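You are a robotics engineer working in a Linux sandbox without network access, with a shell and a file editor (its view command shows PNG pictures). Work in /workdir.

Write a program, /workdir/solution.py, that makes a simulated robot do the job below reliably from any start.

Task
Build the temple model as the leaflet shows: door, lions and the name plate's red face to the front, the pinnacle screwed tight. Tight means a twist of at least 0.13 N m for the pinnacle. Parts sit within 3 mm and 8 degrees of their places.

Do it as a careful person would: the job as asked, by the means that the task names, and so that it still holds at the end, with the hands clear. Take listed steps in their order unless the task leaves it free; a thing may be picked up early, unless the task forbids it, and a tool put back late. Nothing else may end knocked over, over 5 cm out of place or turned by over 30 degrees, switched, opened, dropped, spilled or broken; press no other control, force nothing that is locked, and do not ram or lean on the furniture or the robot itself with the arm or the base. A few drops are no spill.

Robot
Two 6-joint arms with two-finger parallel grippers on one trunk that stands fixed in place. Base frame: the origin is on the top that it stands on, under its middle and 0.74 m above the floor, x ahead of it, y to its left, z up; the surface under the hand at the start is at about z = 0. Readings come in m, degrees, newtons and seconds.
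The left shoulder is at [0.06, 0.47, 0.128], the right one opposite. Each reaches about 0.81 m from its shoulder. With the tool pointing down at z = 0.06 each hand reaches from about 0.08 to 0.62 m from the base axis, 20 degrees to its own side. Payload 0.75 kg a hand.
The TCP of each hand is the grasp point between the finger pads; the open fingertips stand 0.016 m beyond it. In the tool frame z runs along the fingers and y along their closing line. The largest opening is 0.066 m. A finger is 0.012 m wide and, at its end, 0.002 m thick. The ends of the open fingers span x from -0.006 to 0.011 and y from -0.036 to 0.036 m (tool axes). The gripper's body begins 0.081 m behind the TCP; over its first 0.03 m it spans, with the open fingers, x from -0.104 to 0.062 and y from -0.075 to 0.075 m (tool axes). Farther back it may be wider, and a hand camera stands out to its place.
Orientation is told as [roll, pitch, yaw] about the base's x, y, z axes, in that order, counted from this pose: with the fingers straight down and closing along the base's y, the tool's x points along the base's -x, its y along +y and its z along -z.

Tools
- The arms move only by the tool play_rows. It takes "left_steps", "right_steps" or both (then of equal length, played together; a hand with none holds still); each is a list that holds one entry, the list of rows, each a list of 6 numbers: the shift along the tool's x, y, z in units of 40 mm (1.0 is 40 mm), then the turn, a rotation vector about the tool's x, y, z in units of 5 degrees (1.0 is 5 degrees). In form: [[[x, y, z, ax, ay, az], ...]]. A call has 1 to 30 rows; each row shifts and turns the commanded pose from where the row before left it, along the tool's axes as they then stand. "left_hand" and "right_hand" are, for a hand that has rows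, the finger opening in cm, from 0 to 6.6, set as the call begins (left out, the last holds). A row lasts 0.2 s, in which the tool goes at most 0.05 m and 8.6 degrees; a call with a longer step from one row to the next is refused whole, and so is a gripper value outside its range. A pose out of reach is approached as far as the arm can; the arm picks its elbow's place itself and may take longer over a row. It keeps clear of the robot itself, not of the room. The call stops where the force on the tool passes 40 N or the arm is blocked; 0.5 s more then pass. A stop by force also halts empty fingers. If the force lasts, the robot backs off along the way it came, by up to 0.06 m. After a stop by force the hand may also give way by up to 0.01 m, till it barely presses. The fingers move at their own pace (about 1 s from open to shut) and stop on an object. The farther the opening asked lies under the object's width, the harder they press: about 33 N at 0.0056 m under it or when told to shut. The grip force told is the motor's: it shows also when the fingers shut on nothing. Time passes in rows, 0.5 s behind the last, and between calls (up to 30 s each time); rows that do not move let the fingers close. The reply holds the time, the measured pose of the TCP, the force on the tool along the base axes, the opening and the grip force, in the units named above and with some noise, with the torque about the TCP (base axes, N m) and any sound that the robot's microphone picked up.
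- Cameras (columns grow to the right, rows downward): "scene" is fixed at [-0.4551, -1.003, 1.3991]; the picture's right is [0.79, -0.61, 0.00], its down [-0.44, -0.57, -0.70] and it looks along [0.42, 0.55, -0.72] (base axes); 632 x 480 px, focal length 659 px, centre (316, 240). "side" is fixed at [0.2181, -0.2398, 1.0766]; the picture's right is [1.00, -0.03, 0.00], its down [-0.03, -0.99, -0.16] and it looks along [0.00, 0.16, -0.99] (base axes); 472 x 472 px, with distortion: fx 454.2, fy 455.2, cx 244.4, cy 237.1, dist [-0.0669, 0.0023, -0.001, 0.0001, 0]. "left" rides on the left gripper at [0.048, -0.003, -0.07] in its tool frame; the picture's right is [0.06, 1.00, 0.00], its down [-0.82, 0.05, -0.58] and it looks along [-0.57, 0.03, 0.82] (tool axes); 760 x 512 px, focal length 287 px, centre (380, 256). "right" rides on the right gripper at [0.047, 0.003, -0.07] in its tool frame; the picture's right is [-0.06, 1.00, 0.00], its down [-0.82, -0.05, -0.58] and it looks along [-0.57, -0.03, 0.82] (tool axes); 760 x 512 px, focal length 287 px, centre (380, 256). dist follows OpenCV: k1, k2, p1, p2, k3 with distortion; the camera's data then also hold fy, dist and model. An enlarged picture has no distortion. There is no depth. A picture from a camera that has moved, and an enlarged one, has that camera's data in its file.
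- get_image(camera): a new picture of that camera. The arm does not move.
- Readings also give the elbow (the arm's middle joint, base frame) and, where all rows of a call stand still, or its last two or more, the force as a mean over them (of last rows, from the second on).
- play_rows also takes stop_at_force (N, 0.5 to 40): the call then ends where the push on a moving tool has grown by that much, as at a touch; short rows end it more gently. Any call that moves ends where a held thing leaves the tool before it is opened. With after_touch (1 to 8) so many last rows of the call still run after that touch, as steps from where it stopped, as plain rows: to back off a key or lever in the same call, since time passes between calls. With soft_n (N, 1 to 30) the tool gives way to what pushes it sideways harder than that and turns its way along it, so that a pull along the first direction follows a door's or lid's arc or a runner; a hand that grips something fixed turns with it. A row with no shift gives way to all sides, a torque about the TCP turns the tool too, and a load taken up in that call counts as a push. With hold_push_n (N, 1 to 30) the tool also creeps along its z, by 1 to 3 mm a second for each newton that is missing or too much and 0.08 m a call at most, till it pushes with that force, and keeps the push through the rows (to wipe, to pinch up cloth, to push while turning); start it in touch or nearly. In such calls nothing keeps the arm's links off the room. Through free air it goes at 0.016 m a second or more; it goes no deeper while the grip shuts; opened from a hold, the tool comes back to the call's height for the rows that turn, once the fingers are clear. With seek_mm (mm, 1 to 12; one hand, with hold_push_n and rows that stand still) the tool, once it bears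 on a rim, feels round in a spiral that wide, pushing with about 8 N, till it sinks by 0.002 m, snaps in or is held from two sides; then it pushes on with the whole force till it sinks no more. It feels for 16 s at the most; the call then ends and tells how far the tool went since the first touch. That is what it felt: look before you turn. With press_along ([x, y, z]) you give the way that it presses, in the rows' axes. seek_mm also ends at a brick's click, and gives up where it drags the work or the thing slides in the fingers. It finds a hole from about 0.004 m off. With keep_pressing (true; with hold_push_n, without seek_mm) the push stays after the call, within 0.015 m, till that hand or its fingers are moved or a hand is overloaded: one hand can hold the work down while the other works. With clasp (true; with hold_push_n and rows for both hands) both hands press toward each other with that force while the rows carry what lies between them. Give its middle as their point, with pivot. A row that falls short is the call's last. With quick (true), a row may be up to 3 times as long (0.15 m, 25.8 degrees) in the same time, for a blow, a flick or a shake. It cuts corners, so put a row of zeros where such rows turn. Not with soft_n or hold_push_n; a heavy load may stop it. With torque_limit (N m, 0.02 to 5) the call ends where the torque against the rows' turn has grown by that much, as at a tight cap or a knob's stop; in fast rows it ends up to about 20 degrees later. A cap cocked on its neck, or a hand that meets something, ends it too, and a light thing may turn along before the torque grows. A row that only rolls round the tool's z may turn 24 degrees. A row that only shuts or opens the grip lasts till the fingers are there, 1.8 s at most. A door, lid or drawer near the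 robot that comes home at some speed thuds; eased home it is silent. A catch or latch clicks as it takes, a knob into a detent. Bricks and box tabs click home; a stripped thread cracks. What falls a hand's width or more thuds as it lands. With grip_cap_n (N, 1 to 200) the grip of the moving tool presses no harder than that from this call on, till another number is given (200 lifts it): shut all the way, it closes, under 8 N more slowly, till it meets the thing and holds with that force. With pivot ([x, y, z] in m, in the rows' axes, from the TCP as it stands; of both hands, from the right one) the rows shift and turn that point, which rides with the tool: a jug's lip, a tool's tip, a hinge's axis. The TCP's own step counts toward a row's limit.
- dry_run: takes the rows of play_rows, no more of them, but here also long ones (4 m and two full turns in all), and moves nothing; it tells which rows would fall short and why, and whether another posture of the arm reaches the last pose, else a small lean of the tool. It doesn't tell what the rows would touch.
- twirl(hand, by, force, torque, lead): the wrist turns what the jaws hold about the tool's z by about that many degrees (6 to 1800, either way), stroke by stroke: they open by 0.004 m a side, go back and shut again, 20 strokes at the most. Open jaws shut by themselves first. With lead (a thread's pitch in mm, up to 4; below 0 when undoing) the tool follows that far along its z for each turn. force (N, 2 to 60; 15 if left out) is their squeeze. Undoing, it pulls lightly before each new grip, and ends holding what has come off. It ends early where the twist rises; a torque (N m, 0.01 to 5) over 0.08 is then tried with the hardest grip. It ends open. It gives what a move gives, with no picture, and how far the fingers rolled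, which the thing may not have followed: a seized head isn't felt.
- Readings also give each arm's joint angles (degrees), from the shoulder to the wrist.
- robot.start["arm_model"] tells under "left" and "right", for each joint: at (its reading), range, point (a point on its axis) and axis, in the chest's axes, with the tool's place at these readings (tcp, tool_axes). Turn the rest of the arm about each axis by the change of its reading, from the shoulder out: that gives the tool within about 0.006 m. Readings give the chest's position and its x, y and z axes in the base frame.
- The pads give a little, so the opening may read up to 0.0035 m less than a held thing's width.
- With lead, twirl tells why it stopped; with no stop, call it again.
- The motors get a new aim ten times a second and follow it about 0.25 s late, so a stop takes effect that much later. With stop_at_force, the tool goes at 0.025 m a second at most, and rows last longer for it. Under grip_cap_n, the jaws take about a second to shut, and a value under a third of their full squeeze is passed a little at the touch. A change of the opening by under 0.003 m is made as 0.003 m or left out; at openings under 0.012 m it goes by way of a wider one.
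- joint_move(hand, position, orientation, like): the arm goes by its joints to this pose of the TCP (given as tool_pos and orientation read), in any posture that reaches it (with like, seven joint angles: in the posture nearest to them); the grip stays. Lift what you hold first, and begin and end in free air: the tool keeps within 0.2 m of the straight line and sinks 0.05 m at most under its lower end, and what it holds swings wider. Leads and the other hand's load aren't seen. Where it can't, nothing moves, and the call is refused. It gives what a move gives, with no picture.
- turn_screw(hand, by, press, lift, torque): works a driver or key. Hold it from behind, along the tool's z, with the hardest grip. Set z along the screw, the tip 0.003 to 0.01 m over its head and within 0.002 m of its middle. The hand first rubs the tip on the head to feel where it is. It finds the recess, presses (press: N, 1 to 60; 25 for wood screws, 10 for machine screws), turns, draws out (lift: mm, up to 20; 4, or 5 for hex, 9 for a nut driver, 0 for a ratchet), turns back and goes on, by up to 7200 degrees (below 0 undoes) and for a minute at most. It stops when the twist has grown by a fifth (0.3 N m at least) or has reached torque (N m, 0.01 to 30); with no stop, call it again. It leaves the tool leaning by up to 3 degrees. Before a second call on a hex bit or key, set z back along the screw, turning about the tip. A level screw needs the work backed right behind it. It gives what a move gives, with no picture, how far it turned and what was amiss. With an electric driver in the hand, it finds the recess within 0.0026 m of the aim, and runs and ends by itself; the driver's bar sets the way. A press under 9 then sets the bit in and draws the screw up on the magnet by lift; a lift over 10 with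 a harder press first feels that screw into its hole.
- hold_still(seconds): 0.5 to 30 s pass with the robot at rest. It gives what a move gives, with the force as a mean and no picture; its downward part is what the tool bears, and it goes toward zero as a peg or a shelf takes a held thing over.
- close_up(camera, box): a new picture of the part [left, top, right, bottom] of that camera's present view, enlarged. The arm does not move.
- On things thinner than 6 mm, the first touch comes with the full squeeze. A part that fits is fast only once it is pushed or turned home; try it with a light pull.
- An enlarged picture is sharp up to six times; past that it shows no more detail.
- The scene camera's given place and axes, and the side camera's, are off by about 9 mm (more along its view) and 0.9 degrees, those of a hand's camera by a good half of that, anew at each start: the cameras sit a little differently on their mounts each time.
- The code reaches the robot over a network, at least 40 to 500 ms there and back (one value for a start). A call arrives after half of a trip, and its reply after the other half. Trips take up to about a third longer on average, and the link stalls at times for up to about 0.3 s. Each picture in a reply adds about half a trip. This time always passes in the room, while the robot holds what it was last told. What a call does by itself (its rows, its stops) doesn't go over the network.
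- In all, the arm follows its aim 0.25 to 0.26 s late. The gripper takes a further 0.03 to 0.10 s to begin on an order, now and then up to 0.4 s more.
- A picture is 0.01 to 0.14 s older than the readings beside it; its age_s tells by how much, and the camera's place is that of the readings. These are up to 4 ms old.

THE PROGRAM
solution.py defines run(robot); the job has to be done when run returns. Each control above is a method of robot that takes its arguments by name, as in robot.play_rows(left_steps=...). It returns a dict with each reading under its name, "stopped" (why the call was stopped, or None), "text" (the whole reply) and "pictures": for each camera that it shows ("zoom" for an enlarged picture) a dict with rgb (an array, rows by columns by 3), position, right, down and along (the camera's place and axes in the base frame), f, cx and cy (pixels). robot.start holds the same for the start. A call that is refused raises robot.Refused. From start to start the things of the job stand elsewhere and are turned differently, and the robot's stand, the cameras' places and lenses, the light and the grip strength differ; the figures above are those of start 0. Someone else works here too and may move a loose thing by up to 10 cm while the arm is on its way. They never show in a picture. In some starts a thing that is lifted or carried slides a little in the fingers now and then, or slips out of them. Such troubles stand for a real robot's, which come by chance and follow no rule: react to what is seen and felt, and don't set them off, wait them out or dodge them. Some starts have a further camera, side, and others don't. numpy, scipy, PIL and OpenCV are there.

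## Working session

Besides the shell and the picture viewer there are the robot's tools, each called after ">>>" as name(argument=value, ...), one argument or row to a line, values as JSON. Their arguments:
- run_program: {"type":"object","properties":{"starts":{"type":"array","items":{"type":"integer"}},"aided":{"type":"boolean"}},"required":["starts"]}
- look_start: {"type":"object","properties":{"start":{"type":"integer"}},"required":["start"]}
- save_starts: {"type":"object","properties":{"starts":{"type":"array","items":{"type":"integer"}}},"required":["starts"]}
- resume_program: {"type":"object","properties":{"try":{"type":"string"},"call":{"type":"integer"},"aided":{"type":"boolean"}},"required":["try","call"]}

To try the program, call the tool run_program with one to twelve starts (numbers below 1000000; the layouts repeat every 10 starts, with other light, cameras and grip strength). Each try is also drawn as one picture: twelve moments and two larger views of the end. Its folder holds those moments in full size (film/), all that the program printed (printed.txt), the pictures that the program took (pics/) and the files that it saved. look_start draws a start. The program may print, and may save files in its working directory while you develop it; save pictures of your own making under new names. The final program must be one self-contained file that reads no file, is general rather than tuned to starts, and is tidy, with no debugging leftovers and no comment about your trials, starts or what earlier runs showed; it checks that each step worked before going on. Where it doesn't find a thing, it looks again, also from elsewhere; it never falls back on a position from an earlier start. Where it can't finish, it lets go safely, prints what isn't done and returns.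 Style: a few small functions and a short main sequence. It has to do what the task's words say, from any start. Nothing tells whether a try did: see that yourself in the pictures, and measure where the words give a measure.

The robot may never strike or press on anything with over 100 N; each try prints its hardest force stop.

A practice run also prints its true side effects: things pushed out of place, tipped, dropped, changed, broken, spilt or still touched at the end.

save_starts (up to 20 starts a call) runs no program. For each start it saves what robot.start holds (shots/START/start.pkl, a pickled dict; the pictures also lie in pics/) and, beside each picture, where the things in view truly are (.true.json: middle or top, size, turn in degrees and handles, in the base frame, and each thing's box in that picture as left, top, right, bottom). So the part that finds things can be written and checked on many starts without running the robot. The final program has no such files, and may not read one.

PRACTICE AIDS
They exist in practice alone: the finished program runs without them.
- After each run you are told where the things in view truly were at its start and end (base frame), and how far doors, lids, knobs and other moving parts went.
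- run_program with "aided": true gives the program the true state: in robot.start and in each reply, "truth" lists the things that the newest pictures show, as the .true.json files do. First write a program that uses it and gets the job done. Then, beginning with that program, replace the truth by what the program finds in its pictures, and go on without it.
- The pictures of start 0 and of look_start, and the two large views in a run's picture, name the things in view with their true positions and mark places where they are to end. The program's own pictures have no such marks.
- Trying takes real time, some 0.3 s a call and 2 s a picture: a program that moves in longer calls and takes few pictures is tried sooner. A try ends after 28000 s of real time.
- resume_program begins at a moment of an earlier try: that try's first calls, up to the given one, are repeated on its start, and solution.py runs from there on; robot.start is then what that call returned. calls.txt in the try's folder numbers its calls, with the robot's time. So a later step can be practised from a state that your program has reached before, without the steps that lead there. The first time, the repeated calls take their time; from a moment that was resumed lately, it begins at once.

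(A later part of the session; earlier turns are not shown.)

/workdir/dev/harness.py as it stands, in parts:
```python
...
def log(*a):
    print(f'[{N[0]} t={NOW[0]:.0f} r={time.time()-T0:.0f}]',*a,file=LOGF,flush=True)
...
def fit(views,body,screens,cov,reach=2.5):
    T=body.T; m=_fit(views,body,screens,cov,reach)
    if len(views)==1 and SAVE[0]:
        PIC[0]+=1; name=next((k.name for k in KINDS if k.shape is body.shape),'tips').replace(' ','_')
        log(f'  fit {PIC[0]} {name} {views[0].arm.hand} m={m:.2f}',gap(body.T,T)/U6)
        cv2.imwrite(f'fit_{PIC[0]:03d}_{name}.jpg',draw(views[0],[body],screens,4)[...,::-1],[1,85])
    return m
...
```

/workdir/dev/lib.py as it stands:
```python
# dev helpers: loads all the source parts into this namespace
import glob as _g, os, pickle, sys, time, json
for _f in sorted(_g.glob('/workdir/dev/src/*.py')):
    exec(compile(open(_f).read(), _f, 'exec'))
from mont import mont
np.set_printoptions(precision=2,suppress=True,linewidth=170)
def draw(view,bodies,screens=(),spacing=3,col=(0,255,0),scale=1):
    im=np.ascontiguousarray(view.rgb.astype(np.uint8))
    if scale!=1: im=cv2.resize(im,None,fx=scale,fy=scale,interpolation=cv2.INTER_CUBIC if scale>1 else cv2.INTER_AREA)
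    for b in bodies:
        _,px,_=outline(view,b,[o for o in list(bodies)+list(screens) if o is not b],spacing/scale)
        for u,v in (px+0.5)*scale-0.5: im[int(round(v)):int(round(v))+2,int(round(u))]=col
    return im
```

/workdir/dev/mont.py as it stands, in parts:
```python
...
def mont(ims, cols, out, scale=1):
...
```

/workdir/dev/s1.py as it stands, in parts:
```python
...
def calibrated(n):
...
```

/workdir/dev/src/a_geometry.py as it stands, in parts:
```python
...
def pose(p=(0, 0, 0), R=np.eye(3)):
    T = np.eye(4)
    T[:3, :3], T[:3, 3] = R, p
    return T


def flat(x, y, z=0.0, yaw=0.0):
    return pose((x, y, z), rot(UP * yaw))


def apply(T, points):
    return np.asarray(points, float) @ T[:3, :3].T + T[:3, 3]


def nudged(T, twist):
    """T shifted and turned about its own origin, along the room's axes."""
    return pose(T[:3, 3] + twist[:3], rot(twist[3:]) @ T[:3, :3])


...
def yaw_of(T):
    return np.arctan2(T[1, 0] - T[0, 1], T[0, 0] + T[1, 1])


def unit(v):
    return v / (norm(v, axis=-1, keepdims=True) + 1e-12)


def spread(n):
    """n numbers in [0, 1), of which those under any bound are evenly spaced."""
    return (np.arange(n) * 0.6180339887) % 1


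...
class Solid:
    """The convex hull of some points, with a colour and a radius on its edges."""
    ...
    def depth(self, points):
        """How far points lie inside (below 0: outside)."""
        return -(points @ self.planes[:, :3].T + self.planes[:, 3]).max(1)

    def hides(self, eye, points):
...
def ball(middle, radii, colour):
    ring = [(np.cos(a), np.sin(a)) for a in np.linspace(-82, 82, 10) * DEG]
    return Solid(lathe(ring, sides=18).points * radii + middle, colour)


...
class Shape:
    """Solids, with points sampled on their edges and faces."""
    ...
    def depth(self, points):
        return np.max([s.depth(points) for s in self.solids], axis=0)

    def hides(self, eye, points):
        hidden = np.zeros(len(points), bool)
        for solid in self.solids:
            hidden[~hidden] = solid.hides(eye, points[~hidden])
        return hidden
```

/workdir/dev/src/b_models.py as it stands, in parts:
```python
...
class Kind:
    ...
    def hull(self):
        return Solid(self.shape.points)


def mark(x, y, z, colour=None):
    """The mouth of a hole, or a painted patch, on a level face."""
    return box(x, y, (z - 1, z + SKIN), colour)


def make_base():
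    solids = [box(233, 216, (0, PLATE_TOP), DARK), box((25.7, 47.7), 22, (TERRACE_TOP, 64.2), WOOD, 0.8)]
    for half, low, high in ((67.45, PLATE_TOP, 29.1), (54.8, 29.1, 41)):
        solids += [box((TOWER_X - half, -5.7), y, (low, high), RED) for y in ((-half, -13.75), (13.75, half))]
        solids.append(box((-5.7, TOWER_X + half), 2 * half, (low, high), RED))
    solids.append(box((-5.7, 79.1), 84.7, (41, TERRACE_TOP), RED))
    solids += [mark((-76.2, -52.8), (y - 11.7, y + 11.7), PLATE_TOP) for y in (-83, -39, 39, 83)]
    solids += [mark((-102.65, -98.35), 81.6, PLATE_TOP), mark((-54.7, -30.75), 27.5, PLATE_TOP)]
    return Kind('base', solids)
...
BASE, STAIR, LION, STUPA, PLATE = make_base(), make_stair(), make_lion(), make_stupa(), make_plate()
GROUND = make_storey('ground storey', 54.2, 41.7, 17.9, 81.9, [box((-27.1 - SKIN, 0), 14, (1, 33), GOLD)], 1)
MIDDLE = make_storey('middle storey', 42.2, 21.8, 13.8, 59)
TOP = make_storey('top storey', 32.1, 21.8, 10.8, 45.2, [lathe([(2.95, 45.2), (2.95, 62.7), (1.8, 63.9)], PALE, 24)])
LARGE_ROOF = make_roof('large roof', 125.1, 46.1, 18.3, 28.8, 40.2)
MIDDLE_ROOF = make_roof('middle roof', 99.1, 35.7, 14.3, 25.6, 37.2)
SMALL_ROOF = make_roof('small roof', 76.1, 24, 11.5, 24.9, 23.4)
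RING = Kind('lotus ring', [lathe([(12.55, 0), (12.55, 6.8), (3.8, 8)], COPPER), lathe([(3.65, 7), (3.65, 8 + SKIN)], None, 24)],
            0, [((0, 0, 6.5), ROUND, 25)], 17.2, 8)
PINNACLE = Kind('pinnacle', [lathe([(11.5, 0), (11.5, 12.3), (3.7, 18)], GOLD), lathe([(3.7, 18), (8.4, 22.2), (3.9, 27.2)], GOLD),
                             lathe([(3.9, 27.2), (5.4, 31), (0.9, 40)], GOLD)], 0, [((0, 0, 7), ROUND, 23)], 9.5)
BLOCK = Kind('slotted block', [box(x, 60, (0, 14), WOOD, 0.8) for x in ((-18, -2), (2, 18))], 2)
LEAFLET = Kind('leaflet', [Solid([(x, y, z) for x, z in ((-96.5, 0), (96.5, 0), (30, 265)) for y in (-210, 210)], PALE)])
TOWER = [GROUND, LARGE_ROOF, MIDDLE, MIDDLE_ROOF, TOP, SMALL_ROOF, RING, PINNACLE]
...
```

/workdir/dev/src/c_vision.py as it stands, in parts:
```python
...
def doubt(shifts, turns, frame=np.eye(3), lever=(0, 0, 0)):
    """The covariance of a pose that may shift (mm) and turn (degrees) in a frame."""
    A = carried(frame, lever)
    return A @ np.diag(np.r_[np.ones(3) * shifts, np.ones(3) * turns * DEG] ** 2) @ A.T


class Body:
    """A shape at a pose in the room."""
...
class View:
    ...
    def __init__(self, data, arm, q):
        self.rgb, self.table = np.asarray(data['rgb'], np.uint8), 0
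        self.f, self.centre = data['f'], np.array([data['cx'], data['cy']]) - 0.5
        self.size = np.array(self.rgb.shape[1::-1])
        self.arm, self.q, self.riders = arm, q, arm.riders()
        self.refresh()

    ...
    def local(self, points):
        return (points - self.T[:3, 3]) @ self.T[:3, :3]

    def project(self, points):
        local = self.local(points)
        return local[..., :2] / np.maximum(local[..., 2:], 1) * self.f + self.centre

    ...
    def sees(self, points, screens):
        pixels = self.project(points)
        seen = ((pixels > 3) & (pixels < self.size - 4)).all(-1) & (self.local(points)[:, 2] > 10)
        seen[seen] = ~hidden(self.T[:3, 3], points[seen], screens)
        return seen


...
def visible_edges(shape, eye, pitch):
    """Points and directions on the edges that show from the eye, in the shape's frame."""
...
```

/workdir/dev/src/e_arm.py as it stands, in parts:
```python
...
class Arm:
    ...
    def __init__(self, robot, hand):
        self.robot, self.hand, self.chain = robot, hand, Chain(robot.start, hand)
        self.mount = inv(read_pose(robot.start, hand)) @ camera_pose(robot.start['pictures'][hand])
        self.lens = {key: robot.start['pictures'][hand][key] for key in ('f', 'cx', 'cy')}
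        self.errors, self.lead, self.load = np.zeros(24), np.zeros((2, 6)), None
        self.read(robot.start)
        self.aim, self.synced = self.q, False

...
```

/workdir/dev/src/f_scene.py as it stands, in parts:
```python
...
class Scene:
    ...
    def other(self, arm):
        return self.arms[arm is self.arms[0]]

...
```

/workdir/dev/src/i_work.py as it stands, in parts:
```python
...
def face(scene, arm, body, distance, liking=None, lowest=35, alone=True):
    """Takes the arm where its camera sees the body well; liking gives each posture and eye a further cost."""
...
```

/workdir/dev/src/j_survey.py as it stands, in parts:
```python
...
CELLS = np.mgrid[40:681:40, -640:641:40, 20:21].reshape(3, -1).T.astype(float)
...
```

View /workdir/dev/m.png

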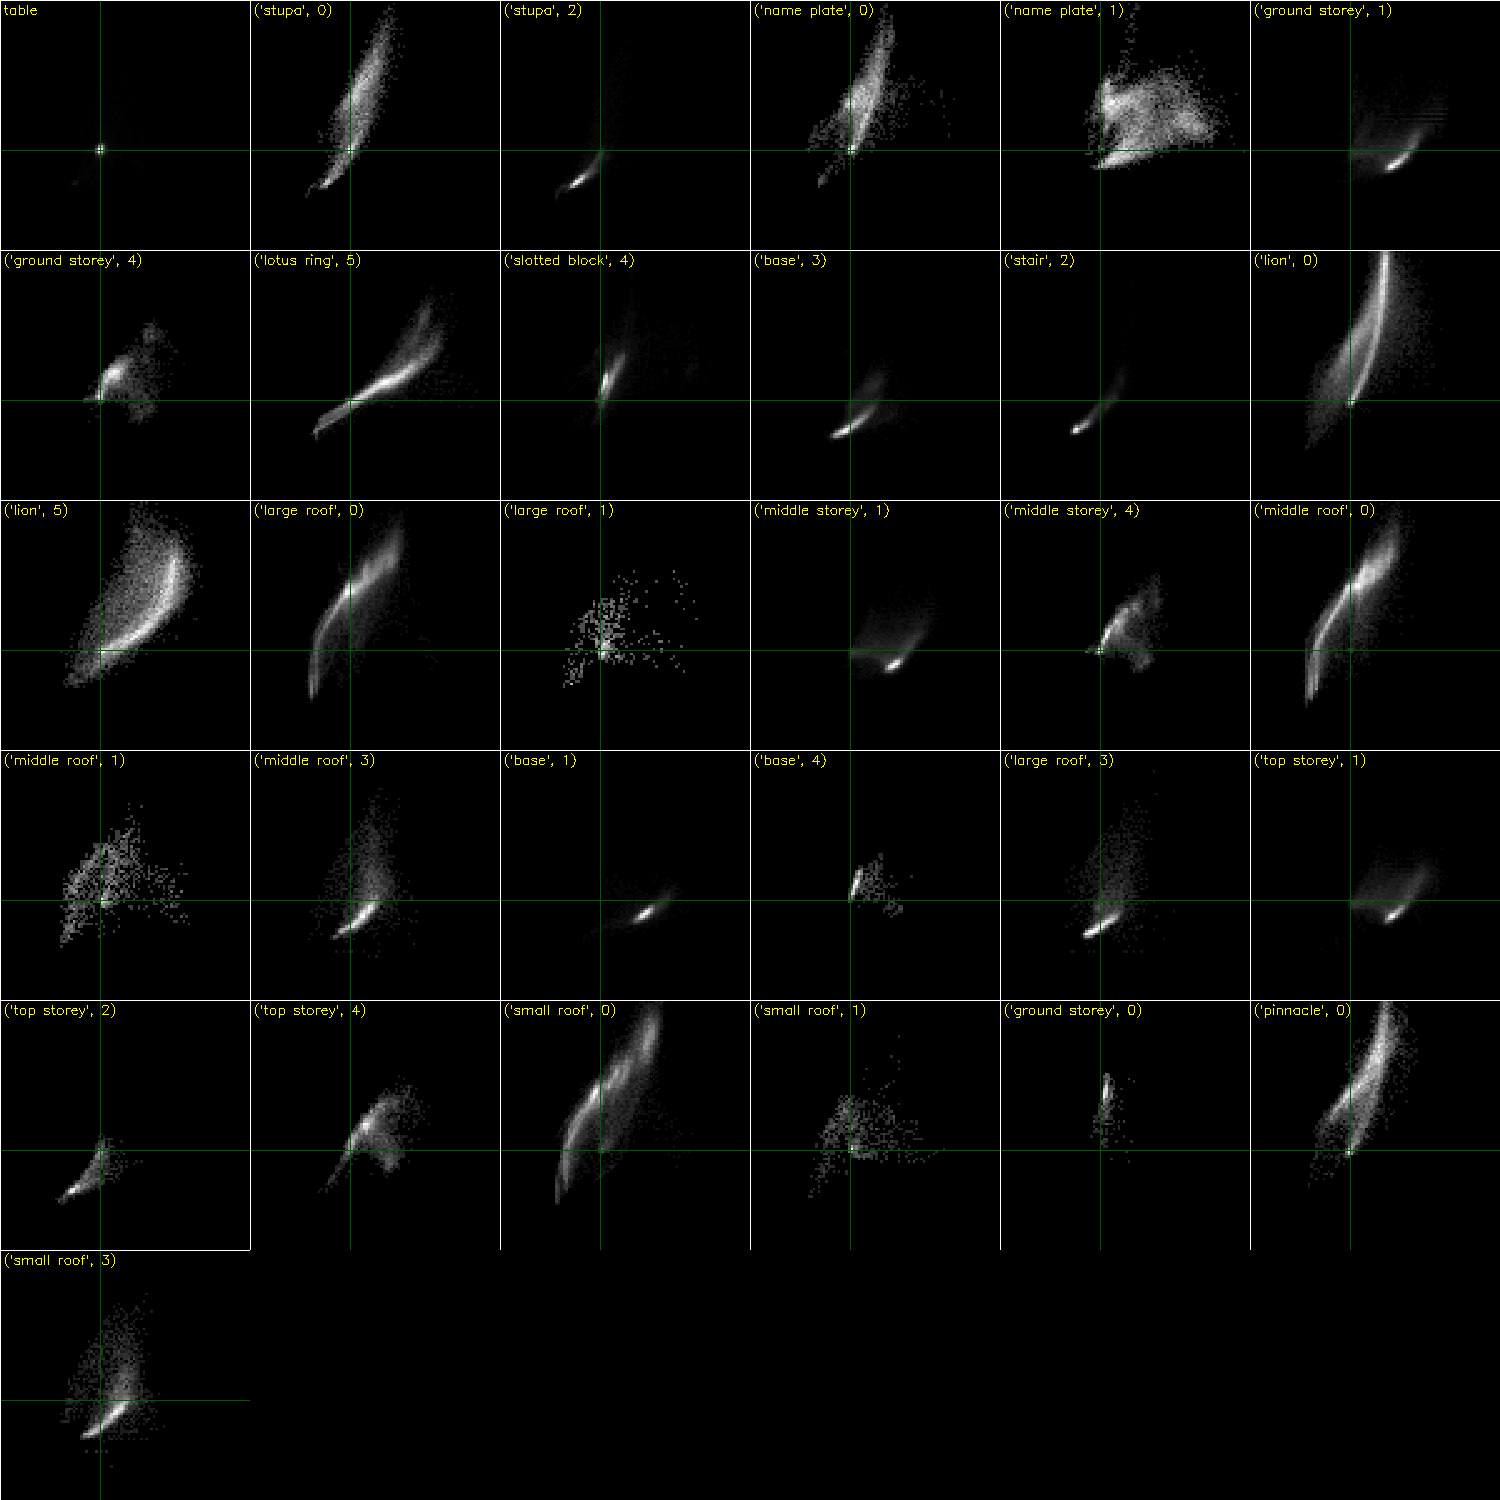

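```bash
cd /workdir; cat > dev/src/h_search.py <<'E'


# ---------------------------------------------------------------- searching pictures for a shape

BINS = 8
HUES = {GOLD: [(-0.25, -0.1), (-0.12, -0.33), (0.03, -0.5), (0.17, -0.38), (0.2, -0.65), (0.3, -0.8), (0.2, -0.9), (0.3, -1.1)],
        RED: [(0.33, 0.12), (0.45, 0.02), (0.55, -0.15)], PALE: [(-0.17, 0.24), (-0.28, 0.38)],
        DARK: [(-0.06, 0.27), (0.07, 0.18), (0.2, 0.05)], WOOD: [(0.03, -0.13), (0.15, -0.25)],
        COPPER: [(0.2, -0.1), (0.37, -0.18), (0.53, -0.3), (0.6, -0.5), (0.6, -0.7)]}


def chroma(rgb):
    """Red and blue against green, which neither shade nor exposure changes much."""
    logs = np.log(np.asarray(rgb, np.float32) + 8)
    return logs[..., ::2] - logs[..., 1:2]


@functools.lru_cache(None)
def colour_table():
    """How like each colour, and last how like the table top, a chroma is; chromas count from the table top's."""
    hues = np.moveaxis(np.mgrid[-60:61, -60:61], 0, -1) / 50
    bare = np.exp(-(hues ** 2).sum(-1) / 0.08 ** 2)
    near = [np.exp(-((hues[:, :, None] - HUES[colour]) ** 2).sum(-1).min(-1) / 0.15 ** 2) for colour in sorted(HUES)]
    return np.array([*(np.array(near) * (1 - bare)), bare], np.float32)


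def edge_maps(rgb, slack):
    """For each direction of the normal, how much more an edge within so many pixels runs that way than any other."""
    smooth = cv2.GaussianBlur(np.asarray(rgb, np.float32), (0, 0), 0.8)
    slope = cv2.Sobel(smooth, -1, 1, 0, ksize=1) + 1j * cv2.Sobel(smooth, -1, 0, 1, ksize=1)
    double = (slope ** 2).sum(2) / (smooth.mean(2) + 60) ** 2
    clear, angle = np.abs(double) / (np.abs(double) + 0.11 ** 2), np.angle(double)
    maps = [clear * np.exp(2.5 * (np.cos(angle - 2 * np.pi * k / BINS) - 1)) for k in range(BINS)]
    maps = np.array([cv2.GaussianBlur(cv2.dilate(m, np.ones((3, 3))), (0, 0), slack / 2) for m in maps])
    return maps - 0.7 * maps.mean(0)


class Window:
    """The part of a view round some points, as maps of edges and colours; known things are blanked out."""

    def __init__(self, view, points, slack, known):
        pixels, scale = view.project(points), min(view.scale(points.mean(0)), view.f / 60)
        self.view, self.low = view, np.clip(pixels.min(0), 0, view.size - 40).astype(int)
        high = np.clip(pixels.max(0), self.low + 40, view.size).astype(int)
        self.zoom, self.slack = np.clip(2.5 / (slack * scale), 0.1, 1), np.clip(slack * scale, 1.7, 2.5)
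        self.rgb = cv2.resize(view.rgb[self.low[1]:high[1], self.low[0]:high[0]], None, fx=self.zoom, fy=self.zoom,
                              interpolation=cv2.INTER_AREA)
        free = np.ones(self.rgb.shape[:2], np.float32)
        for body in [*view.blind, *known]:
            for solid in body.shape.solids:
                corners = apply(body.T, solid.points)
                if view.local(corners)[:, 2].max() > 10:
                    cv2.fillConvexPoly(free, cv2.convexHull(np.clip(self.pixels(corners), -2e4, 2e4).astype(np.int32)), 0)
        self.free = cv2.erode(free, np.ones((3, 3)), borderValue=0)
        hue = np.clip((chroma(cv2.GaussianBlur(self.rgb, (0, 0), 0.8)) - view.arm.table) * 50 + 60.5, 0, 120).astype(int)
        self.colours = colour_table()[:, hue[..., 0], hue[..., 1]]

    @functools.cached_property
    def edges(self):
        return edge_maps(self.rgb, self.slack)

    def pixels(self, points):
        return (self.view.project(points) - self.low + 0.5) * self.zoom - 0.5

    def read(self, maps, layers, points, shifts):
        """For each shift of the points, the mean of what their layers hold, and the share of them that show."""
        pixels = np.clip(self.pixels(points + shifts[:, None]) + 0.5, 0, np.array(self.free.shape[::-1]) - 1).astype(int)
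        u, v = pixels[..., 0], pixels[..., 1]
        free = self.free[v, u]
        return np.array([(maps[layers, v, u] * free).sum(1), free.sum(1)]) / max(1, len(points))

    def scores(self, shape, T, shifts):
        """Edge and colour evidence for the shape at each shift from a pose."""
        eye = apply(inv(T), self.view.T[:3, 3])
        points, along = visible_edges(shape, eye, shape.reach / 10)
        points, faces = apply(T, points), visible_faces(shape, eye, 70)
        du, dv = (self.pixels(points + along @ T[:3, :3].T * 0.1) - self.pixels(points)).T
        return [self.read(self.edges, np.round(np.arctan2(du, -dv) / np.pi * BINS).astype(int) % BINS, points, shifts),
                self.read(self.colours, faces[:, 7].astype(int), apply(T, faces[:, :3]), shifts)]


def visible_faces(shape, eye, count):
    rows = shape.faces
    area = np.maximum(0, (unit(eye - rows[:, :3]) * rows[:, 3:6]).sum(1)) * rows[:, 6]
    rows = rows[spread(len(rows)) * area.sum() < area * count]
    return rows[~shape.hides(eye, rows[:, :3])]


def grid(radius, step, axes=2):
    """Shifts that fill a disc, or a ball."""
    steps = np.arange(-int(radius / step), int(radius / step) + 1) * step
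    shifts = np.array(list(itertools.product(steps, steps, steps if axes == 3 else [0])), float)
    return shifts[norm(shifts, axis=1) <= radius]


def turns_of(T, degrees):
    return [nudged(T, np.r_[0, 0, 0, UP * turn * DEG]) for turn in degrees]


def search(views, shape, poses, shifts, slack, known=()):
    """The best score of the shape in any of the poses and shifted by any of the shifts, and the pose that has it."""
    points = np.vstack([apply(T, shape.points) for T in poses])
    span = box(*zip(points.min(0) + shifts.min(0) - 4, points.max(0) + shifts.max(0) + 4)).points
    windows = [Window(view, span, slack, known) for view in views]
    sums = np.array([np.sum([window.scores(shape, T, shifts) for window in windows], axis=0) for T in poses])
    score = (sums[:, :, 0] / (sums[:, :, 1] + 0.3) * [[2], [0.5]]).sum(1)
    best, shift = np.unravel_index(score.argmax(), score.shape)
    return score.max(), pose(shifts[shift]) @ poses[best]


def likely_places(views, kind, rest, cells, known, count):
    """The cells at which the views show most of the part's colours."""
    faces = visible_faces(kind.shape, apply(inv(rest), (0, -500, 1000)), 30)
    points = apply(rest, faces[:, :3])
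    points = Rotation.from_rotvec(np.outer(spread(len(points)), 2 * np.pi * UP)).apply(points)
    sums, places = np.zeros((2, len(cells))), []
    for view in views:
        seen = view.sees(cells, [])
        if seen.any():
            window = Window(view, np.vstack([cells[seen], cells[seen] + 60 * UP]), 4, known)
            sums[:, seen] += window.read(window.colours, faces[:, 7].astype(int), points, cells[seen])
    score = sums[0] / (sums[1] + 0.7)
    for body in known:
        score[body.shape.depth(apply(inv(body.T), cells + UP)) > -5] = 0
    while len(places) < count and score.max() > 0.08:
        places.append(cells[score.argmax()])
        score[norm(cells - places[-1], axis=1) < max(22, 0.7 * kind.shape.reach)] = 0
    return places
E
python3 - <<'E'
p='/workdir/dev/src/c_vision.py'; s=open(p).read()
s=s.replace("self.rgb, self.table = np.asarray(data['rgb'], np.uint8), 0","self.rgb = np.asarray(data['rgb'], np.uint8)")
open(p,'w').write(s)
p='/workdir/dev/src/e_arm.py'; s=open(p).read()
s=s.replace("        self.read(robot.start)\n        self.aim,","        self.table = np.zeros(2)\n        self.read(robot.start)\n        self.aim,")
open(p,'w').write(s)
E
cat >> dev/src/j_survey.py <<'E'


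def table_chroma(views):
    samples = [view.rgb[tuple(view.project(CELLS[view.sees(CELLS, view.blind)]).astype(int).T[::-1])] for view in views]
    hues = chroma(np.vstack(samples))
    middle = np.median(hues, axis=0)
    return np.median(hues[norm(hues - middle, axis=1) < 0.1], axis=0)
E
cat > dev/s4.py <<'E'
exec(open('/workdir/dev/s1.py').read())
ims=[]
for n in (21,23,26,27,29):
    st,arms,V,B=calibrated(n); L=[b for b in B if b.kind is LEAFLET][0]
    vs=V['survey','left']+V['survey','right']
    vs=sorted(vs,key=lambda v:-v.sees(apply(L.T,L.shape.edges[::20,:3]),v.blind).sum())[:3]
    for v in vs: ims.append(cv2.resize(draw(v,[L],spacing=5),None,fx=.66,fy=.66,interpolation=cv2.INTER_AREA))
mont(ims[:9],3,'dev/m.png')
E
python3 dev/s4.py
```

```text
(no output)
```

View /workdir/dev/m.png

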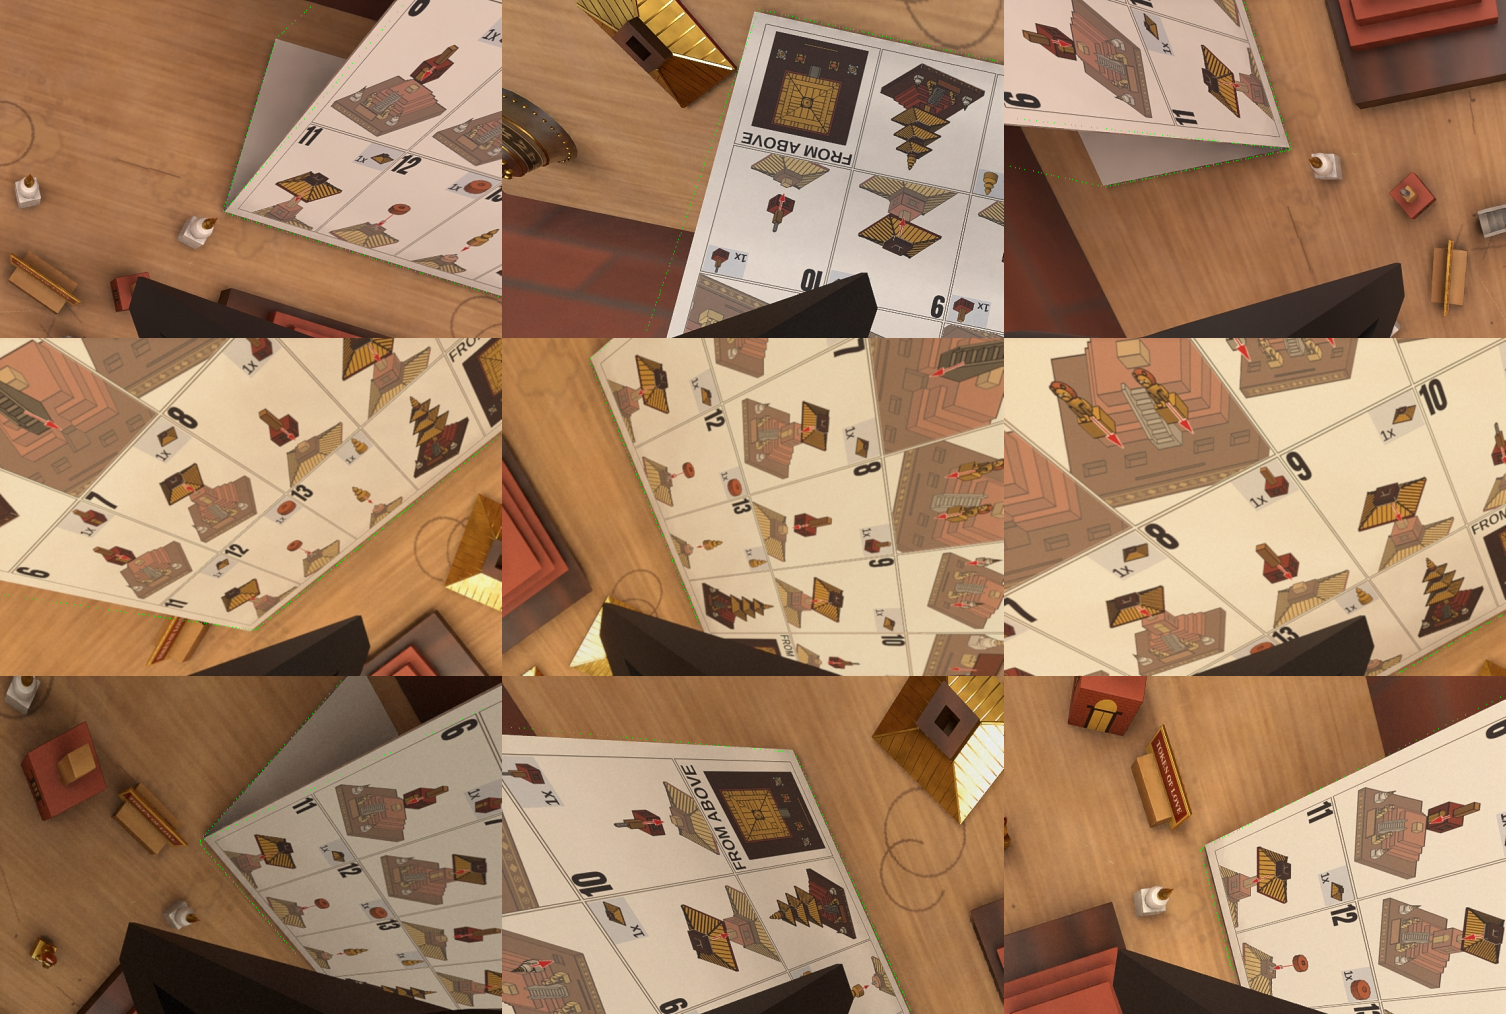

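```bash
cd /workdir; cat > dev/s4.py <<'E'
exec(open('/workdir/dev/s1.py').read())
R=[]
for n in (21,23,26,27,29):
    st,arms,V,B=calibrated(n); L=[b for b in B if b.kind is LEAFLET][0]
    vs=V['survey','left']+V['survey','right']; row=[]
    for xt in range(20,100,8):
        sh=Shape([Solid([(x, y, z) for x, z in ((-96.5, 0), (96.5, 0), (xt, 265)) for y in (-210, 210)], PALE)])
        b=Body(sh,L.T); row.append(fit(vs,b,[],doubt((2,2,.1),(.05,.05,.5)),2))
    R.append(row)
print(np.arange(20,100,8)); print(np.array(R))
E
python3 dev/s4.py
```

```text
[20 28 36 44 52 60 68 76 84 92]
[[0.38 0.4  0.42 0.35 0.46 0.39 0.35 0.35 0.34 0.34]
 [0.31 0.27 0.24 0.24 0.29 0.27 0.22 0.21 0.2  0.2 ]
 [0.36 0.36 0.38 0.39 0.4  0.34 0.33 0.32 0.31 0.3 ]
 [0.44 0.45 0.45 0.47 0.45 0.34 0.37 0.39 0.4  0.41]
 [0.5  0.49 0.47 0.45 0.51 0.48 0.43 0.45 0.42 0.42]]
```

```bash
cd /workdir; sed -i 's/((-96.5, 0), (96.5, 0), (30, 265))/((-96.5, 0), (96.5, 0), (52, 265))/' dev/src/b_models.py
python3 - <<'E'
p='/workdir/dev/src/b_models.py'; s=open(p).read()
s=s.replace('''        return Solid(self.shape.points)
''','''        return Solid(self.shape.points)

    @functools.cached_property
    def rests(self):
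        """The ways in which it can rest on the table, upright first."""
        faces, hull, rests = self.shape.faces, self.hull, [np.eye(4)]
        middle = np.average(faces[:, :3], 0, faces[:, 6])
        heights = -hull.planes[:, :3] @ middle - hull.planes[:, 3]
        for normal, height in sorted(zip(hull.planes[:, :3], heights), key=lambda face: face[1]):
            alike = [flat(0, 0, 0, 2 * np.pi * k / (self.turns or 36))[:3, :3] @ normal for k in range(self.turns or 36)]
            fresh = all((alike @ -T[2, :3]).max() < np.cos(12 * DEG) for T in rests)
            if fresh and hull.depth((middle + normal * height)[None])[0] > -0.03:
                R = Rotation.align_vectors([-UP], [normal])[0].as_matrix()
                rests.append(pose(UP * height - R @ middle, R))
        return rests
''')
open(p,'w').write(s)
E
cat >> dev/src/j_survey.py <<'E'


def pin_down(views, kind, rests, centre, known):
    """The best score and pose of a part near a place."""
    reach = kind.shape.reach
    slack, radius = np.clip(reach / 14, 2, 6), max(12, 0.35 * reach)
    points = centre + kind.shape.points * 0.6
    shown = [view.sees(points, [*view.blind, *known]).mean() * view.scale(centre) ** 0.5 for view in views]
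    views = [views[k] for k in np.argsort(shown)[::-1][:5] if shown[k] > 0]
    if not views:
        return 0, None
    step = 1.6 * slack / norm(kind.shape.size[:2] / 2) / DEG
    poses = [T for k, rest in rests for T in turns_of(pose(centre) @ rest, np.arange(0, 360 / (1 if k else kind.turns or 360), step))]
    _, T = search(views, kind.shape, poses, grid(radius, slack), slack, known)
    return search(views, kind.shape, turns_of(T, np.linspace(-step, step, 7)), grid(slack * 1.5, slack / 2.5), slack / 2, known)
E
cat > dev/s5.py <<'E'
exec(open('/workdir/dev/s1.py').read())
for k in KINDS[1:-2]: 
    if len(sys.argv)<2: print(k.name,[(round(np.arccos(T[2,2])/DEG),round(T[2,3])) for T in k.rests])
FLOOR=np.mgrid[30:690:5,-650:651:5,0:1].reshape(3,-1).T.astype(float)
for n in map(int,sys.argv[1:]):
    st,arms,V,B=calibrated(n)
    for a in arms: a.table=table_chroma(V['survey',a.hand])
    vs=V['survey','left']+V['survey','right']; known=[b for b in B if b.kind is BASE]; print(n)
    for kind in [LEAFLET,LARGE_ROOF,MIDDLE_ROOF,SMALL_ROOF,GROUND,MIDDLE,TOP,STAIR,STUPA,STUPA,PLATE,BLOCK,LION,LION,PINNACLE,RING]:
        t=time.time(); res=[]
        rests=list(enumerate(kind.rests)) if kind is PINNACLE else [(0,pose(UP*5*(kind is PLATE)))]
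        for c in likely_places(vs,kind,np.eye(4),FLOOR,known,4): res.append(pin_down(vs,kind,rests,c,known))
        res.sort(key=lambda r:-r[0]); T=res[0][1]; tr=[b for b in B if b.kind is kind]
        e=''
        if tr:
            b=min(tr,key=lambda b:norm(b.middle-T[:3,3])); per=360/(kind.turns or 360); e=f"{norm((apply(T,kind.shape.middle)-b.middle)[:2]):.1f} yaw {((yaw_of(T)-yaw_of(b.T))/DEG+per/2)%per-per/2:.0f} tilt {np.arccos(T[2,2])/DEG:.0f}/{b.t['tilt']:.0f}"
        print(f'  {kind.name:14s}',np.array([r[0] for r in res]),e,f'{time.time()-t:.1f}s'); known.append(Body(kind.shape,T,kind))
E
export OMP_NUM_THREADS=1 OPENBLAS_NUM_THREADS=1; python3 dev/s5.py; (python3 dev/s5.py 21 > dev/o1.txt 2>&1 &  python3 dev/s5.py 23 > dev/o2.txt 2>&1; wait); cat dev/o1.txt dev/o2.txt
```

```text
stair [(0, 0), (90, 13), (90, 13), (140, 28), (90, 23)]
lion [(0, 0), (95, 13), (95, 13), (92, 12), (91, 11), (108, 20), (108, 20), (180, 50)]
stupa [(0, 0), (90, 11), (180, 50)]
name plate [(0, 0), (90, 1), (90, 1), (180, 30), (90, 40), (90, 40)]
ground storey [(0, 0), (90, 27), (90, 27), (90, 27), (90, 27), (180, 82)]
large roof [(0, 0), (180, 29)]
middle storey [(0, 0), (111, 27), (90, 21), (180, 59)]
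middle roof [(0, 0), (180, 26)]
top storey [(0, 0), (90, 16), (108, 22), (180, 64)]
small roof [(0, 0), (180, 25), (140, 27)]
lotus ring [(0, 0), (180, 8), (90, 12)]
pinnacle [(0, 0), (107, 15), (180, 40)]
21
  leaflet        [0.9  0.85 0.65 0.6 ] 39.8 yaw 0 tilt 0/0 20.6s
  large roof     [1.19 0.59 0.52 0.51] 1.2 yaw -1 tilt 0/0 1.8s
  middle roof    [1.28 0.67 0.62 0.57] 1.9 yaw 0 tilt 0/0 1.6s
  small roof     [1.39 0.68 0.63 0.59] 0.6 yaw 1 tilt 0/0 1.3s
  ground storey  [1.3  0.5  0.45 0.28] 0.8 yaw -90 tilt 0/0 1.5s
  middle storey  [1.21 0.66 0.29 0.27] 1.6 yaw -0 tilt 0/0 1.1s
  top storey     [1.26 0.39 0.38 0.26] 0.8 yaw -1 tilt 0/0 1.0s
  stair          [0.58 0.56 0.56 0.54] 566.2 yaw -109 tilt 0/0 2.3s
  stupa          [0.55 0.49 0.47 0.44] 511.6 yaw -25 tilt 0/0 1.1s
  stupa          [0.75 0.48 0.47 0.44] 189.4 yaw -26 tilt 0/0 1.1s
  name plate     [1.2  0.66 0.34 0.31] 0.9 yaw -180 tilt 0/0 2.2s
  slotted block  [1.25 0.97 0.74 0.71] 1.6 yaw -0 tilt 0/0 2.1s
  lion           [1.13 1.09 0.58 0.27] 1.3 yaw 2 tilt 0/0 2.4s
  lion           [1.09 0.58 0.28 0.27] 0.2 yaw 0 tilt 0/0 2.2s
  pinnacle       [0.93 0.67 0.61 0.41] 1.4 yaw -0 tilt 107/107 3.1s
  lotus ring     [1.37 0.56 0.54 0.48] 0.7 yaw 0 tilt 0/0 1.1s
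23
  leaflet        [1.31 0.56 0.55 0.52] 2.7 yaw 1 tilt 0/0 19.7s
  large roof     [1.26 0.52 0.44 0.31] 0.5 yaw 0 tilt 0/0 1.9s
  middle roof    [1.2  0.61 0.52 0.3 ] 1.0 yaw 1 tilt 0/0 1.7s
  small roof     [1.27 0.7  0.66 0.41] 1.0 yaw -1 tilt 0/0 1.6s
  ground storey  [1.35 0.48 0.39 0.27] 0.6 yaw -1 tilt 0/0 1.5s
  middle storey  [1.25 0.57 0.34 0.26] 0.3 yaw 2 tilt 0/0 1.1s
  top storey     [1.16 0.36 0.26 0.26] 0.2 yaw 1 tilt 0/0 1.0s
  stair          [0.63 0.61 0.61 0.56] 705.3 yaw -21 tilt 0/0 2.2s
  stupa          [0.56 0.54 0.53 0.46] 558.9 yaw -41 tilt 0/0 1.1s
  stupa          [0.54 0.52 0.46 0.46] 449.5 yaw -26 tilt 0/0 1.1s
  name plate     [0.89 0.68 0.45 0.36] 2.0 yaw 1 tilt 0/0 2.4s
  slotted block  [1.2  0.77 0.56 0.47] 0.6 yaw 0 tilt 0/0 2.1s
  lion           [1.01 0.98 0.49 0.27] 0.2 yaw 1 tilt 0/0 2.5s
  lion           [0.98 0.49 0.27 0.25] 0.3 yaw 0 tilt 0/0 2.6s
  pinnacle       [1.1  0.34 0.33 0.32] 0.2 yaw 0 tilt 0/0 2.8s
  lotus ring     [0.66 0.56 0.52 0.52] 1020.2 yaw 0 tilt 0/0 1.4s
```

```bash
cd /workdir; python3 - <<'E'
p='/workdir/dev/src/b_models.py'; s=open(p).read()
s=s.replace("if fresh and hull.depth(","if fresh and height < 1.4 * middle[2] and hull.depth(")
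open(p,'w').write(s)
p='/workdir/dev/src/h_search.py'; s=open(p).read()
s=s[:s.index('def likely_places')]+'''def likely_places(views, kind, cells, known, count):
    """The cells at which the views show most of the part's colours, with bare table round them."""
    faces = visible_faces(kind.shape, np.array([-300, -400, 1000]), 24)
    spin = Rotation.from_rotvec(np.outer(spread(len(faces)), 2 * np.pi * UP))
    halo = spin.apply((norm(kind.shape.size[:2]) / 2 + 6, 0, 0))[:13]
    sums, places = np.zeros((2, 2, len(cells))), []
    for view in views:
        seen = view.sees(cells, [])
        if seen.any():
            window = Window(view, np.vstack([cells[seen], cells[seen] + 60 * UP]), 4, known)
            sums[0][:, seen] += window.read(window.colours, faces[:, 7].astype(int), spin.apply(faces[:, :3]), cells[seen])
            sums[1][:, seen] += window.read(window.colours, -1, halo, cells[seen])
    own, bare = sums[:, 0] / (sums[:, 1] + 0.5)
    score = own * (0.15 + np.minimum(bare, 0.4))
    for body in known:
        score[body.shape.depth(apply(inv(body.T), cells + UP)) > -5] = 0
    while len(places) < count and score.max() > 0.03:
        places.append(cells[score.argmax()])
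        score[norm(cells - places[-1], axis=1) < max(22, 0.5 * kind.shape.reach)] = 0
    return places
'''
open(p,'w').write(s)
p='/workdir/dev/src/j_survey.py'; s=open(p).read()
s=s.replace("slack, radius = np.clip(reach / 14, 2, 6), max(12, 0.35 * reach)","slack, radius = max(2, reach / 16), max(12, 0.35 * reach)")
s=s.replace("""    _, T = search(views, kind.shape, poses, grid(radius, slack), slack, known)
    return search(views, kind.shape, turns_of(T, np.linspace(-step, step, 7)), grid(slack * 1.5, slack / 2.5), slack / 2, known)
""","""    score, T = search(views, kind.shape, poses, grid(radius, slack), slack, known)
    for finer in (0.5, 0.25)[:1 + (slack > 7)]:
        poses = turns_of(T, np.linspace(-2, 2, 7) * step * finer)
        score, T = search(views, kind.shape, poses, grid(3, 0.8) * slack * finer, slack * finer, known)
    return score, T
""")
open(p,'w').write(s)
E
sed -i 's/likely_places(vs,kind,np.eye(4),FLOOR,known,4)/likely_places(vs,kind,FLOOR,known,4)/' dev/s5.py
export OMP_NUM_THREADS=1 OPENBLAS_NUM_THREADS=1; (python3 dev/s5.py 20 21 22 23 > dev/o1.txt 2>&1 &  python3 dev/s5.py 25 26 27 28 29 > dev/o2.txt 2>&1; wait); cat > dev/sum5.py <<'E'
import re,collections
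D=collections.OrderedDict()
for l in open('/workdir/dev/o1.txt').readlines()+open('/workdir/dev/o2.txt').readlines():
    m=re.match(r'  (.{14}) \[(.*)\] (.*)',l)
    if not m:
        if len(l)>4: print(l,end='')
        continue
    s=m[2].split(); r=m[3].split(); D.setdefault(m[1],[]).append(f"{s[0]}/{s[1] if len(s)>1 else '-'}"+(f"[{float(r[0]):.0f},{r[2]}]" if len(r)>1 else ''))
for k,v in D.items(): print(k,*v)
E
python3 dev/sum5.py
```

```text
leaflet        1.35/1.3 1.34/1.3[1,0] 1.34/1.15 1.34/1.21[4,-0] 1.31/1.29 1.36/1.03[2,-1] 1.29/1.15[3,0] 1.25/0.77 1.32/1.02[1,-1]
large roof     1.39/0.66[1,1] 1.22/0.6[1,1] 1.33/0.66[1,0] 1.23/0.58[0,-0] 1.19/0.63[2,-0] 1.24/0.6[0,0] 1.27/0.59[1,-0] 1.31/0.75[1,-1] 1.31/0.65[1,1]
middle roof    1.26/1.2[2,-1] 1.3/1.27[1,0] 1.11/0.61[1,1] 1.21/1.17[0,1] 1.25/1.22[1,0] 1.27/1.24[1,1] 1.22/0.71[1,1] 1.24/1.13[1,1] 1.33/1.32[1,-0]
small roof     1.33/1.31[1,-0] 1.43/0.73[1,1] 1.27/0.73[1,0] 1.3/0.73[1,1] 1.23/0.62[1,-1] 1.27/0.73[0,1] 1.21/1.1[2,1] 1.35/1.35[1,0] 1.21/0.76[1,-1]
ground storey  1.22/0.76[1,-0] 1.24/0.72[0,-1] 1.28/0.88[1,-0] 1.3/0.74[0,-179] 1.09/0.85[2,89] 1.18/1.16[2,180] 1.25/0.5[1,1] 1.15/0.64[1,0] 1.09/0.73[3,-1]
middle storey  1.33/0.63[2,-0] 1.23/0.68[2,-0] 1.2/0.66[0,-0] 1.3/0.74[1,-0] 1.2/0.55[2,0] 1.24/0.69[2,-1] 1.27/0.98[1,1] 1.15/0.64[3,2] 1.12/1.11[2,0]
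top storey     1.17/0.61[2,1] 1.27/0.64[1,-1] 1.27/0.7[0,-1] 1.17/0.64[1,1] 1.22/0.68[1,-1] 1.21/0.64[1,-0] 1.2/0.51[0,1] 1.2/0.82[1,-3] 1.06/0.57[2,-0]
stair          1.3/0.65[0,-0] 1.4/0.57[0,-1] 1.31/0.54[1,1] 1.16/0.53[0,-0] 0.59/0.58[670,3] 1.1/0.6[0,-1] 1.32/1.31[1,-0] 1.12/0.58[1,-0] 1.07/0.53[1,-0]
stupa          1.17/1.11[1,1] 1.11/0.47[2,-0] 1.23/0.49[0,-0] 0.49/0.49[419,-34] 1.21/1.17[1,-3] 1.17/0.56[1,0] 1.19/1.15[1,0] 1.15/0.45[1,-2] 1.13/0.6[0,-2] 0.6/0.49[90,34] 1.2/1.11[1,2] 1.11/0.5[1,-0] 1.2/1.19[0,1] 1.19/0.48[0,-2] 1.07/0.55[3,-0] 0.56/0.55[528,-31] 1.03/1.[1,-2] 1./0.51[3,2]
name plate     0.57/0.5[552,97] 0.58/0.32[450,109] 0.36/0.3[484,62] 0.42/0.41[477,22] 0.47/0.47[517,72] 0.57/0.57[523,88] 0.6/0.59[469,94] 0.66/0.62[559,94] 0.56/0.5[423,-136]
slotted block  1.11/0.95[1,0] 1.23/0.93[1,-1] 1.04/0.85[1,2] 1.09/0.87[1,-1] 1.05/0.85[2,0] 1.13/0.88[1,0] 1.07/0.7[1,-0] 1.02/0.85[1,-0] 0.93/0.69[2,1]
lion           1.07/1.04[1,1] 1.04/0.58[1,2] 1.14/1.11[1,2] 1.11/0.6[1,2] 1.05/0.98[1,0] 0.98/0.49[1,2] 1.01/1.[0,2] 1./0.47[0,3] 1.06/1.02[1,2] 1.02/0.47[1,2] 1.1/0.96[1,-1] 0.96/0.56[1,0] 1.06/1.[1,-1] 1./0.5[0,0] 1.02/1.01[1,1] 1.01/0.56[1,1] 0.97/0.9[2,1] 0.9/0.48[4,-0]
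pinnacle       1.06/0.7[1,0] 0.93/0.65[1,-0] 0.91/0.51[1,-0] 1.09/0.31[0,0] 1.09/0.48[2,-0] 1.17/0.59[0,-0] 1.02/0.49[2,-0] 1.08/0.63[0,0] 0.65/0.38[11,-0]
lotus ring     1.21/0.62[1,-0] 1.37/0.63[1,0] 1.26/0.59[1,0] 0.66/0.56[1020,0] 1.38/0.56[0,0] 1.37/0.56[1,-0] 0.68/0.66[1070,-0] 1.35/0.61[0,0] 1.29/0.58[1,-0]
```

```bash
cd /workdir; cat > dev/s6.py <<'E'
exec(open('/workdir/dev/s1.py').read())
ims=[]
for n,kind,xy in ((25,STAIR,(139,-7)),(21,STUPA,(491,4)),(25,STUPA,(153,-93)),(28,STUPA,(487,-101)),(23,RING,(198,-461)),(27,RING,(221,-431)),(29,PINNACLE,(232,-382))):
    st,arms,V,B=calibrated(n); b=min([b for b in B if b.kind is kind],key=lambda b:norm(b.T[:2,3]-xy)); row=[]
    for v in V['survey','left']+V['survey','right']:
        if v.sees(b.middle[None],v.blind)[0]:
            u=v.project(b.middle); s=v.scale(b.middle); im=draw(v,[b],spacing=4)
            row.append(cv2.warpAffine(im,np.array([[1.6/s,0,80-u[0]*1.6/s],[0,1.6/s,80-u[1]*1.6/s]]),(160,160)))
    ims+=(row+[np.zeros((160,160,3),np.uint8)]*8)[:8]
mont(ims,8,'dev/m.png')
E
python3 dev/s6.py; grep -A16 "^2[1358]" dev/o1.txt dev/o2.txt | grep -E "stupa|stair|ring" | cut -c1-110
```

```text
dev/o1.txt-  stair          [1.4  0.57 0.53 0.52] 0.2 yaw -1 tilt 0/0 3.3s
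dev/o1.txt-  stupa          [1.23 0.49 0.48 0.4 ] 0.5 yaw -0 tilt 0/0 1.3s
dev/o1.txt-  stupa          [0.49 0.49 0.48 0.4 ] 418.7 yaw -34 tilt 0/0 1.3s
dev/o1.txt-  lotus ring     [1.37 0.63 0.56 0.55] 0.7 yaw 0 tilt 0/0 1.2s
dev/o1.txt-  stair          [1.16 0.53 0.52 0.5 ] 0.2 yaw -0 tilt 0/0 3.5s
dev/o1.txt-  stupa          [1.19 1.15 0.44 0.39] 0.7 yaw 0 tilt 0/0 1.2s
dev/o1.txt-  stupa          [1.15 0.45 0.44 0.39] 0.7 yaw -2 tilt 0/0 1.3s
dev/o1.txt-  lotus ring     [0.66 0.56 0.55 0.52] 1020.0 yaw 0 tilt 0/0 1.3s
dev/o2.txt-  stair          [0.59 0.58 0.53 0.5 ] 669.6 yaw 3 tilt 0/0 2.5s
dev/o2.txt-  stupa          [1.13 0.6  0.49 0.47] 0.3 yaw -2 tilt 0/0 1.4s
dev/o2.txt-  stupa          [0.6  0.49 0.47 0.43] 90.2 yaw 34 tilt 0/0 1.4s
dev/o2.txt-  lotus ring     [1.38 0.56 0.54 0.47] 0.2 yaw 0 tilt 0/0 1.3s
dev/o2.txt-  stair          [1.12 0.58 0.57 0.56] 0.9 yaw -0 tilt 0/0 2.8s
dev/o2.txt-  stupa          [1.07 0.55 0.48 0.46] 3.3 yaw -0 tilt 0/0 1.2s
dev/o2.txt-  stupa          [0.56 0.55 0.48 0.46] 528.2 yaw -31 tilt 0/0 1.2s
dev/o2.txt-  lotus ring     [1.35 0.61 0.55 0.48] 0.4 yaw 0 tilt 0/0 1.2s
```

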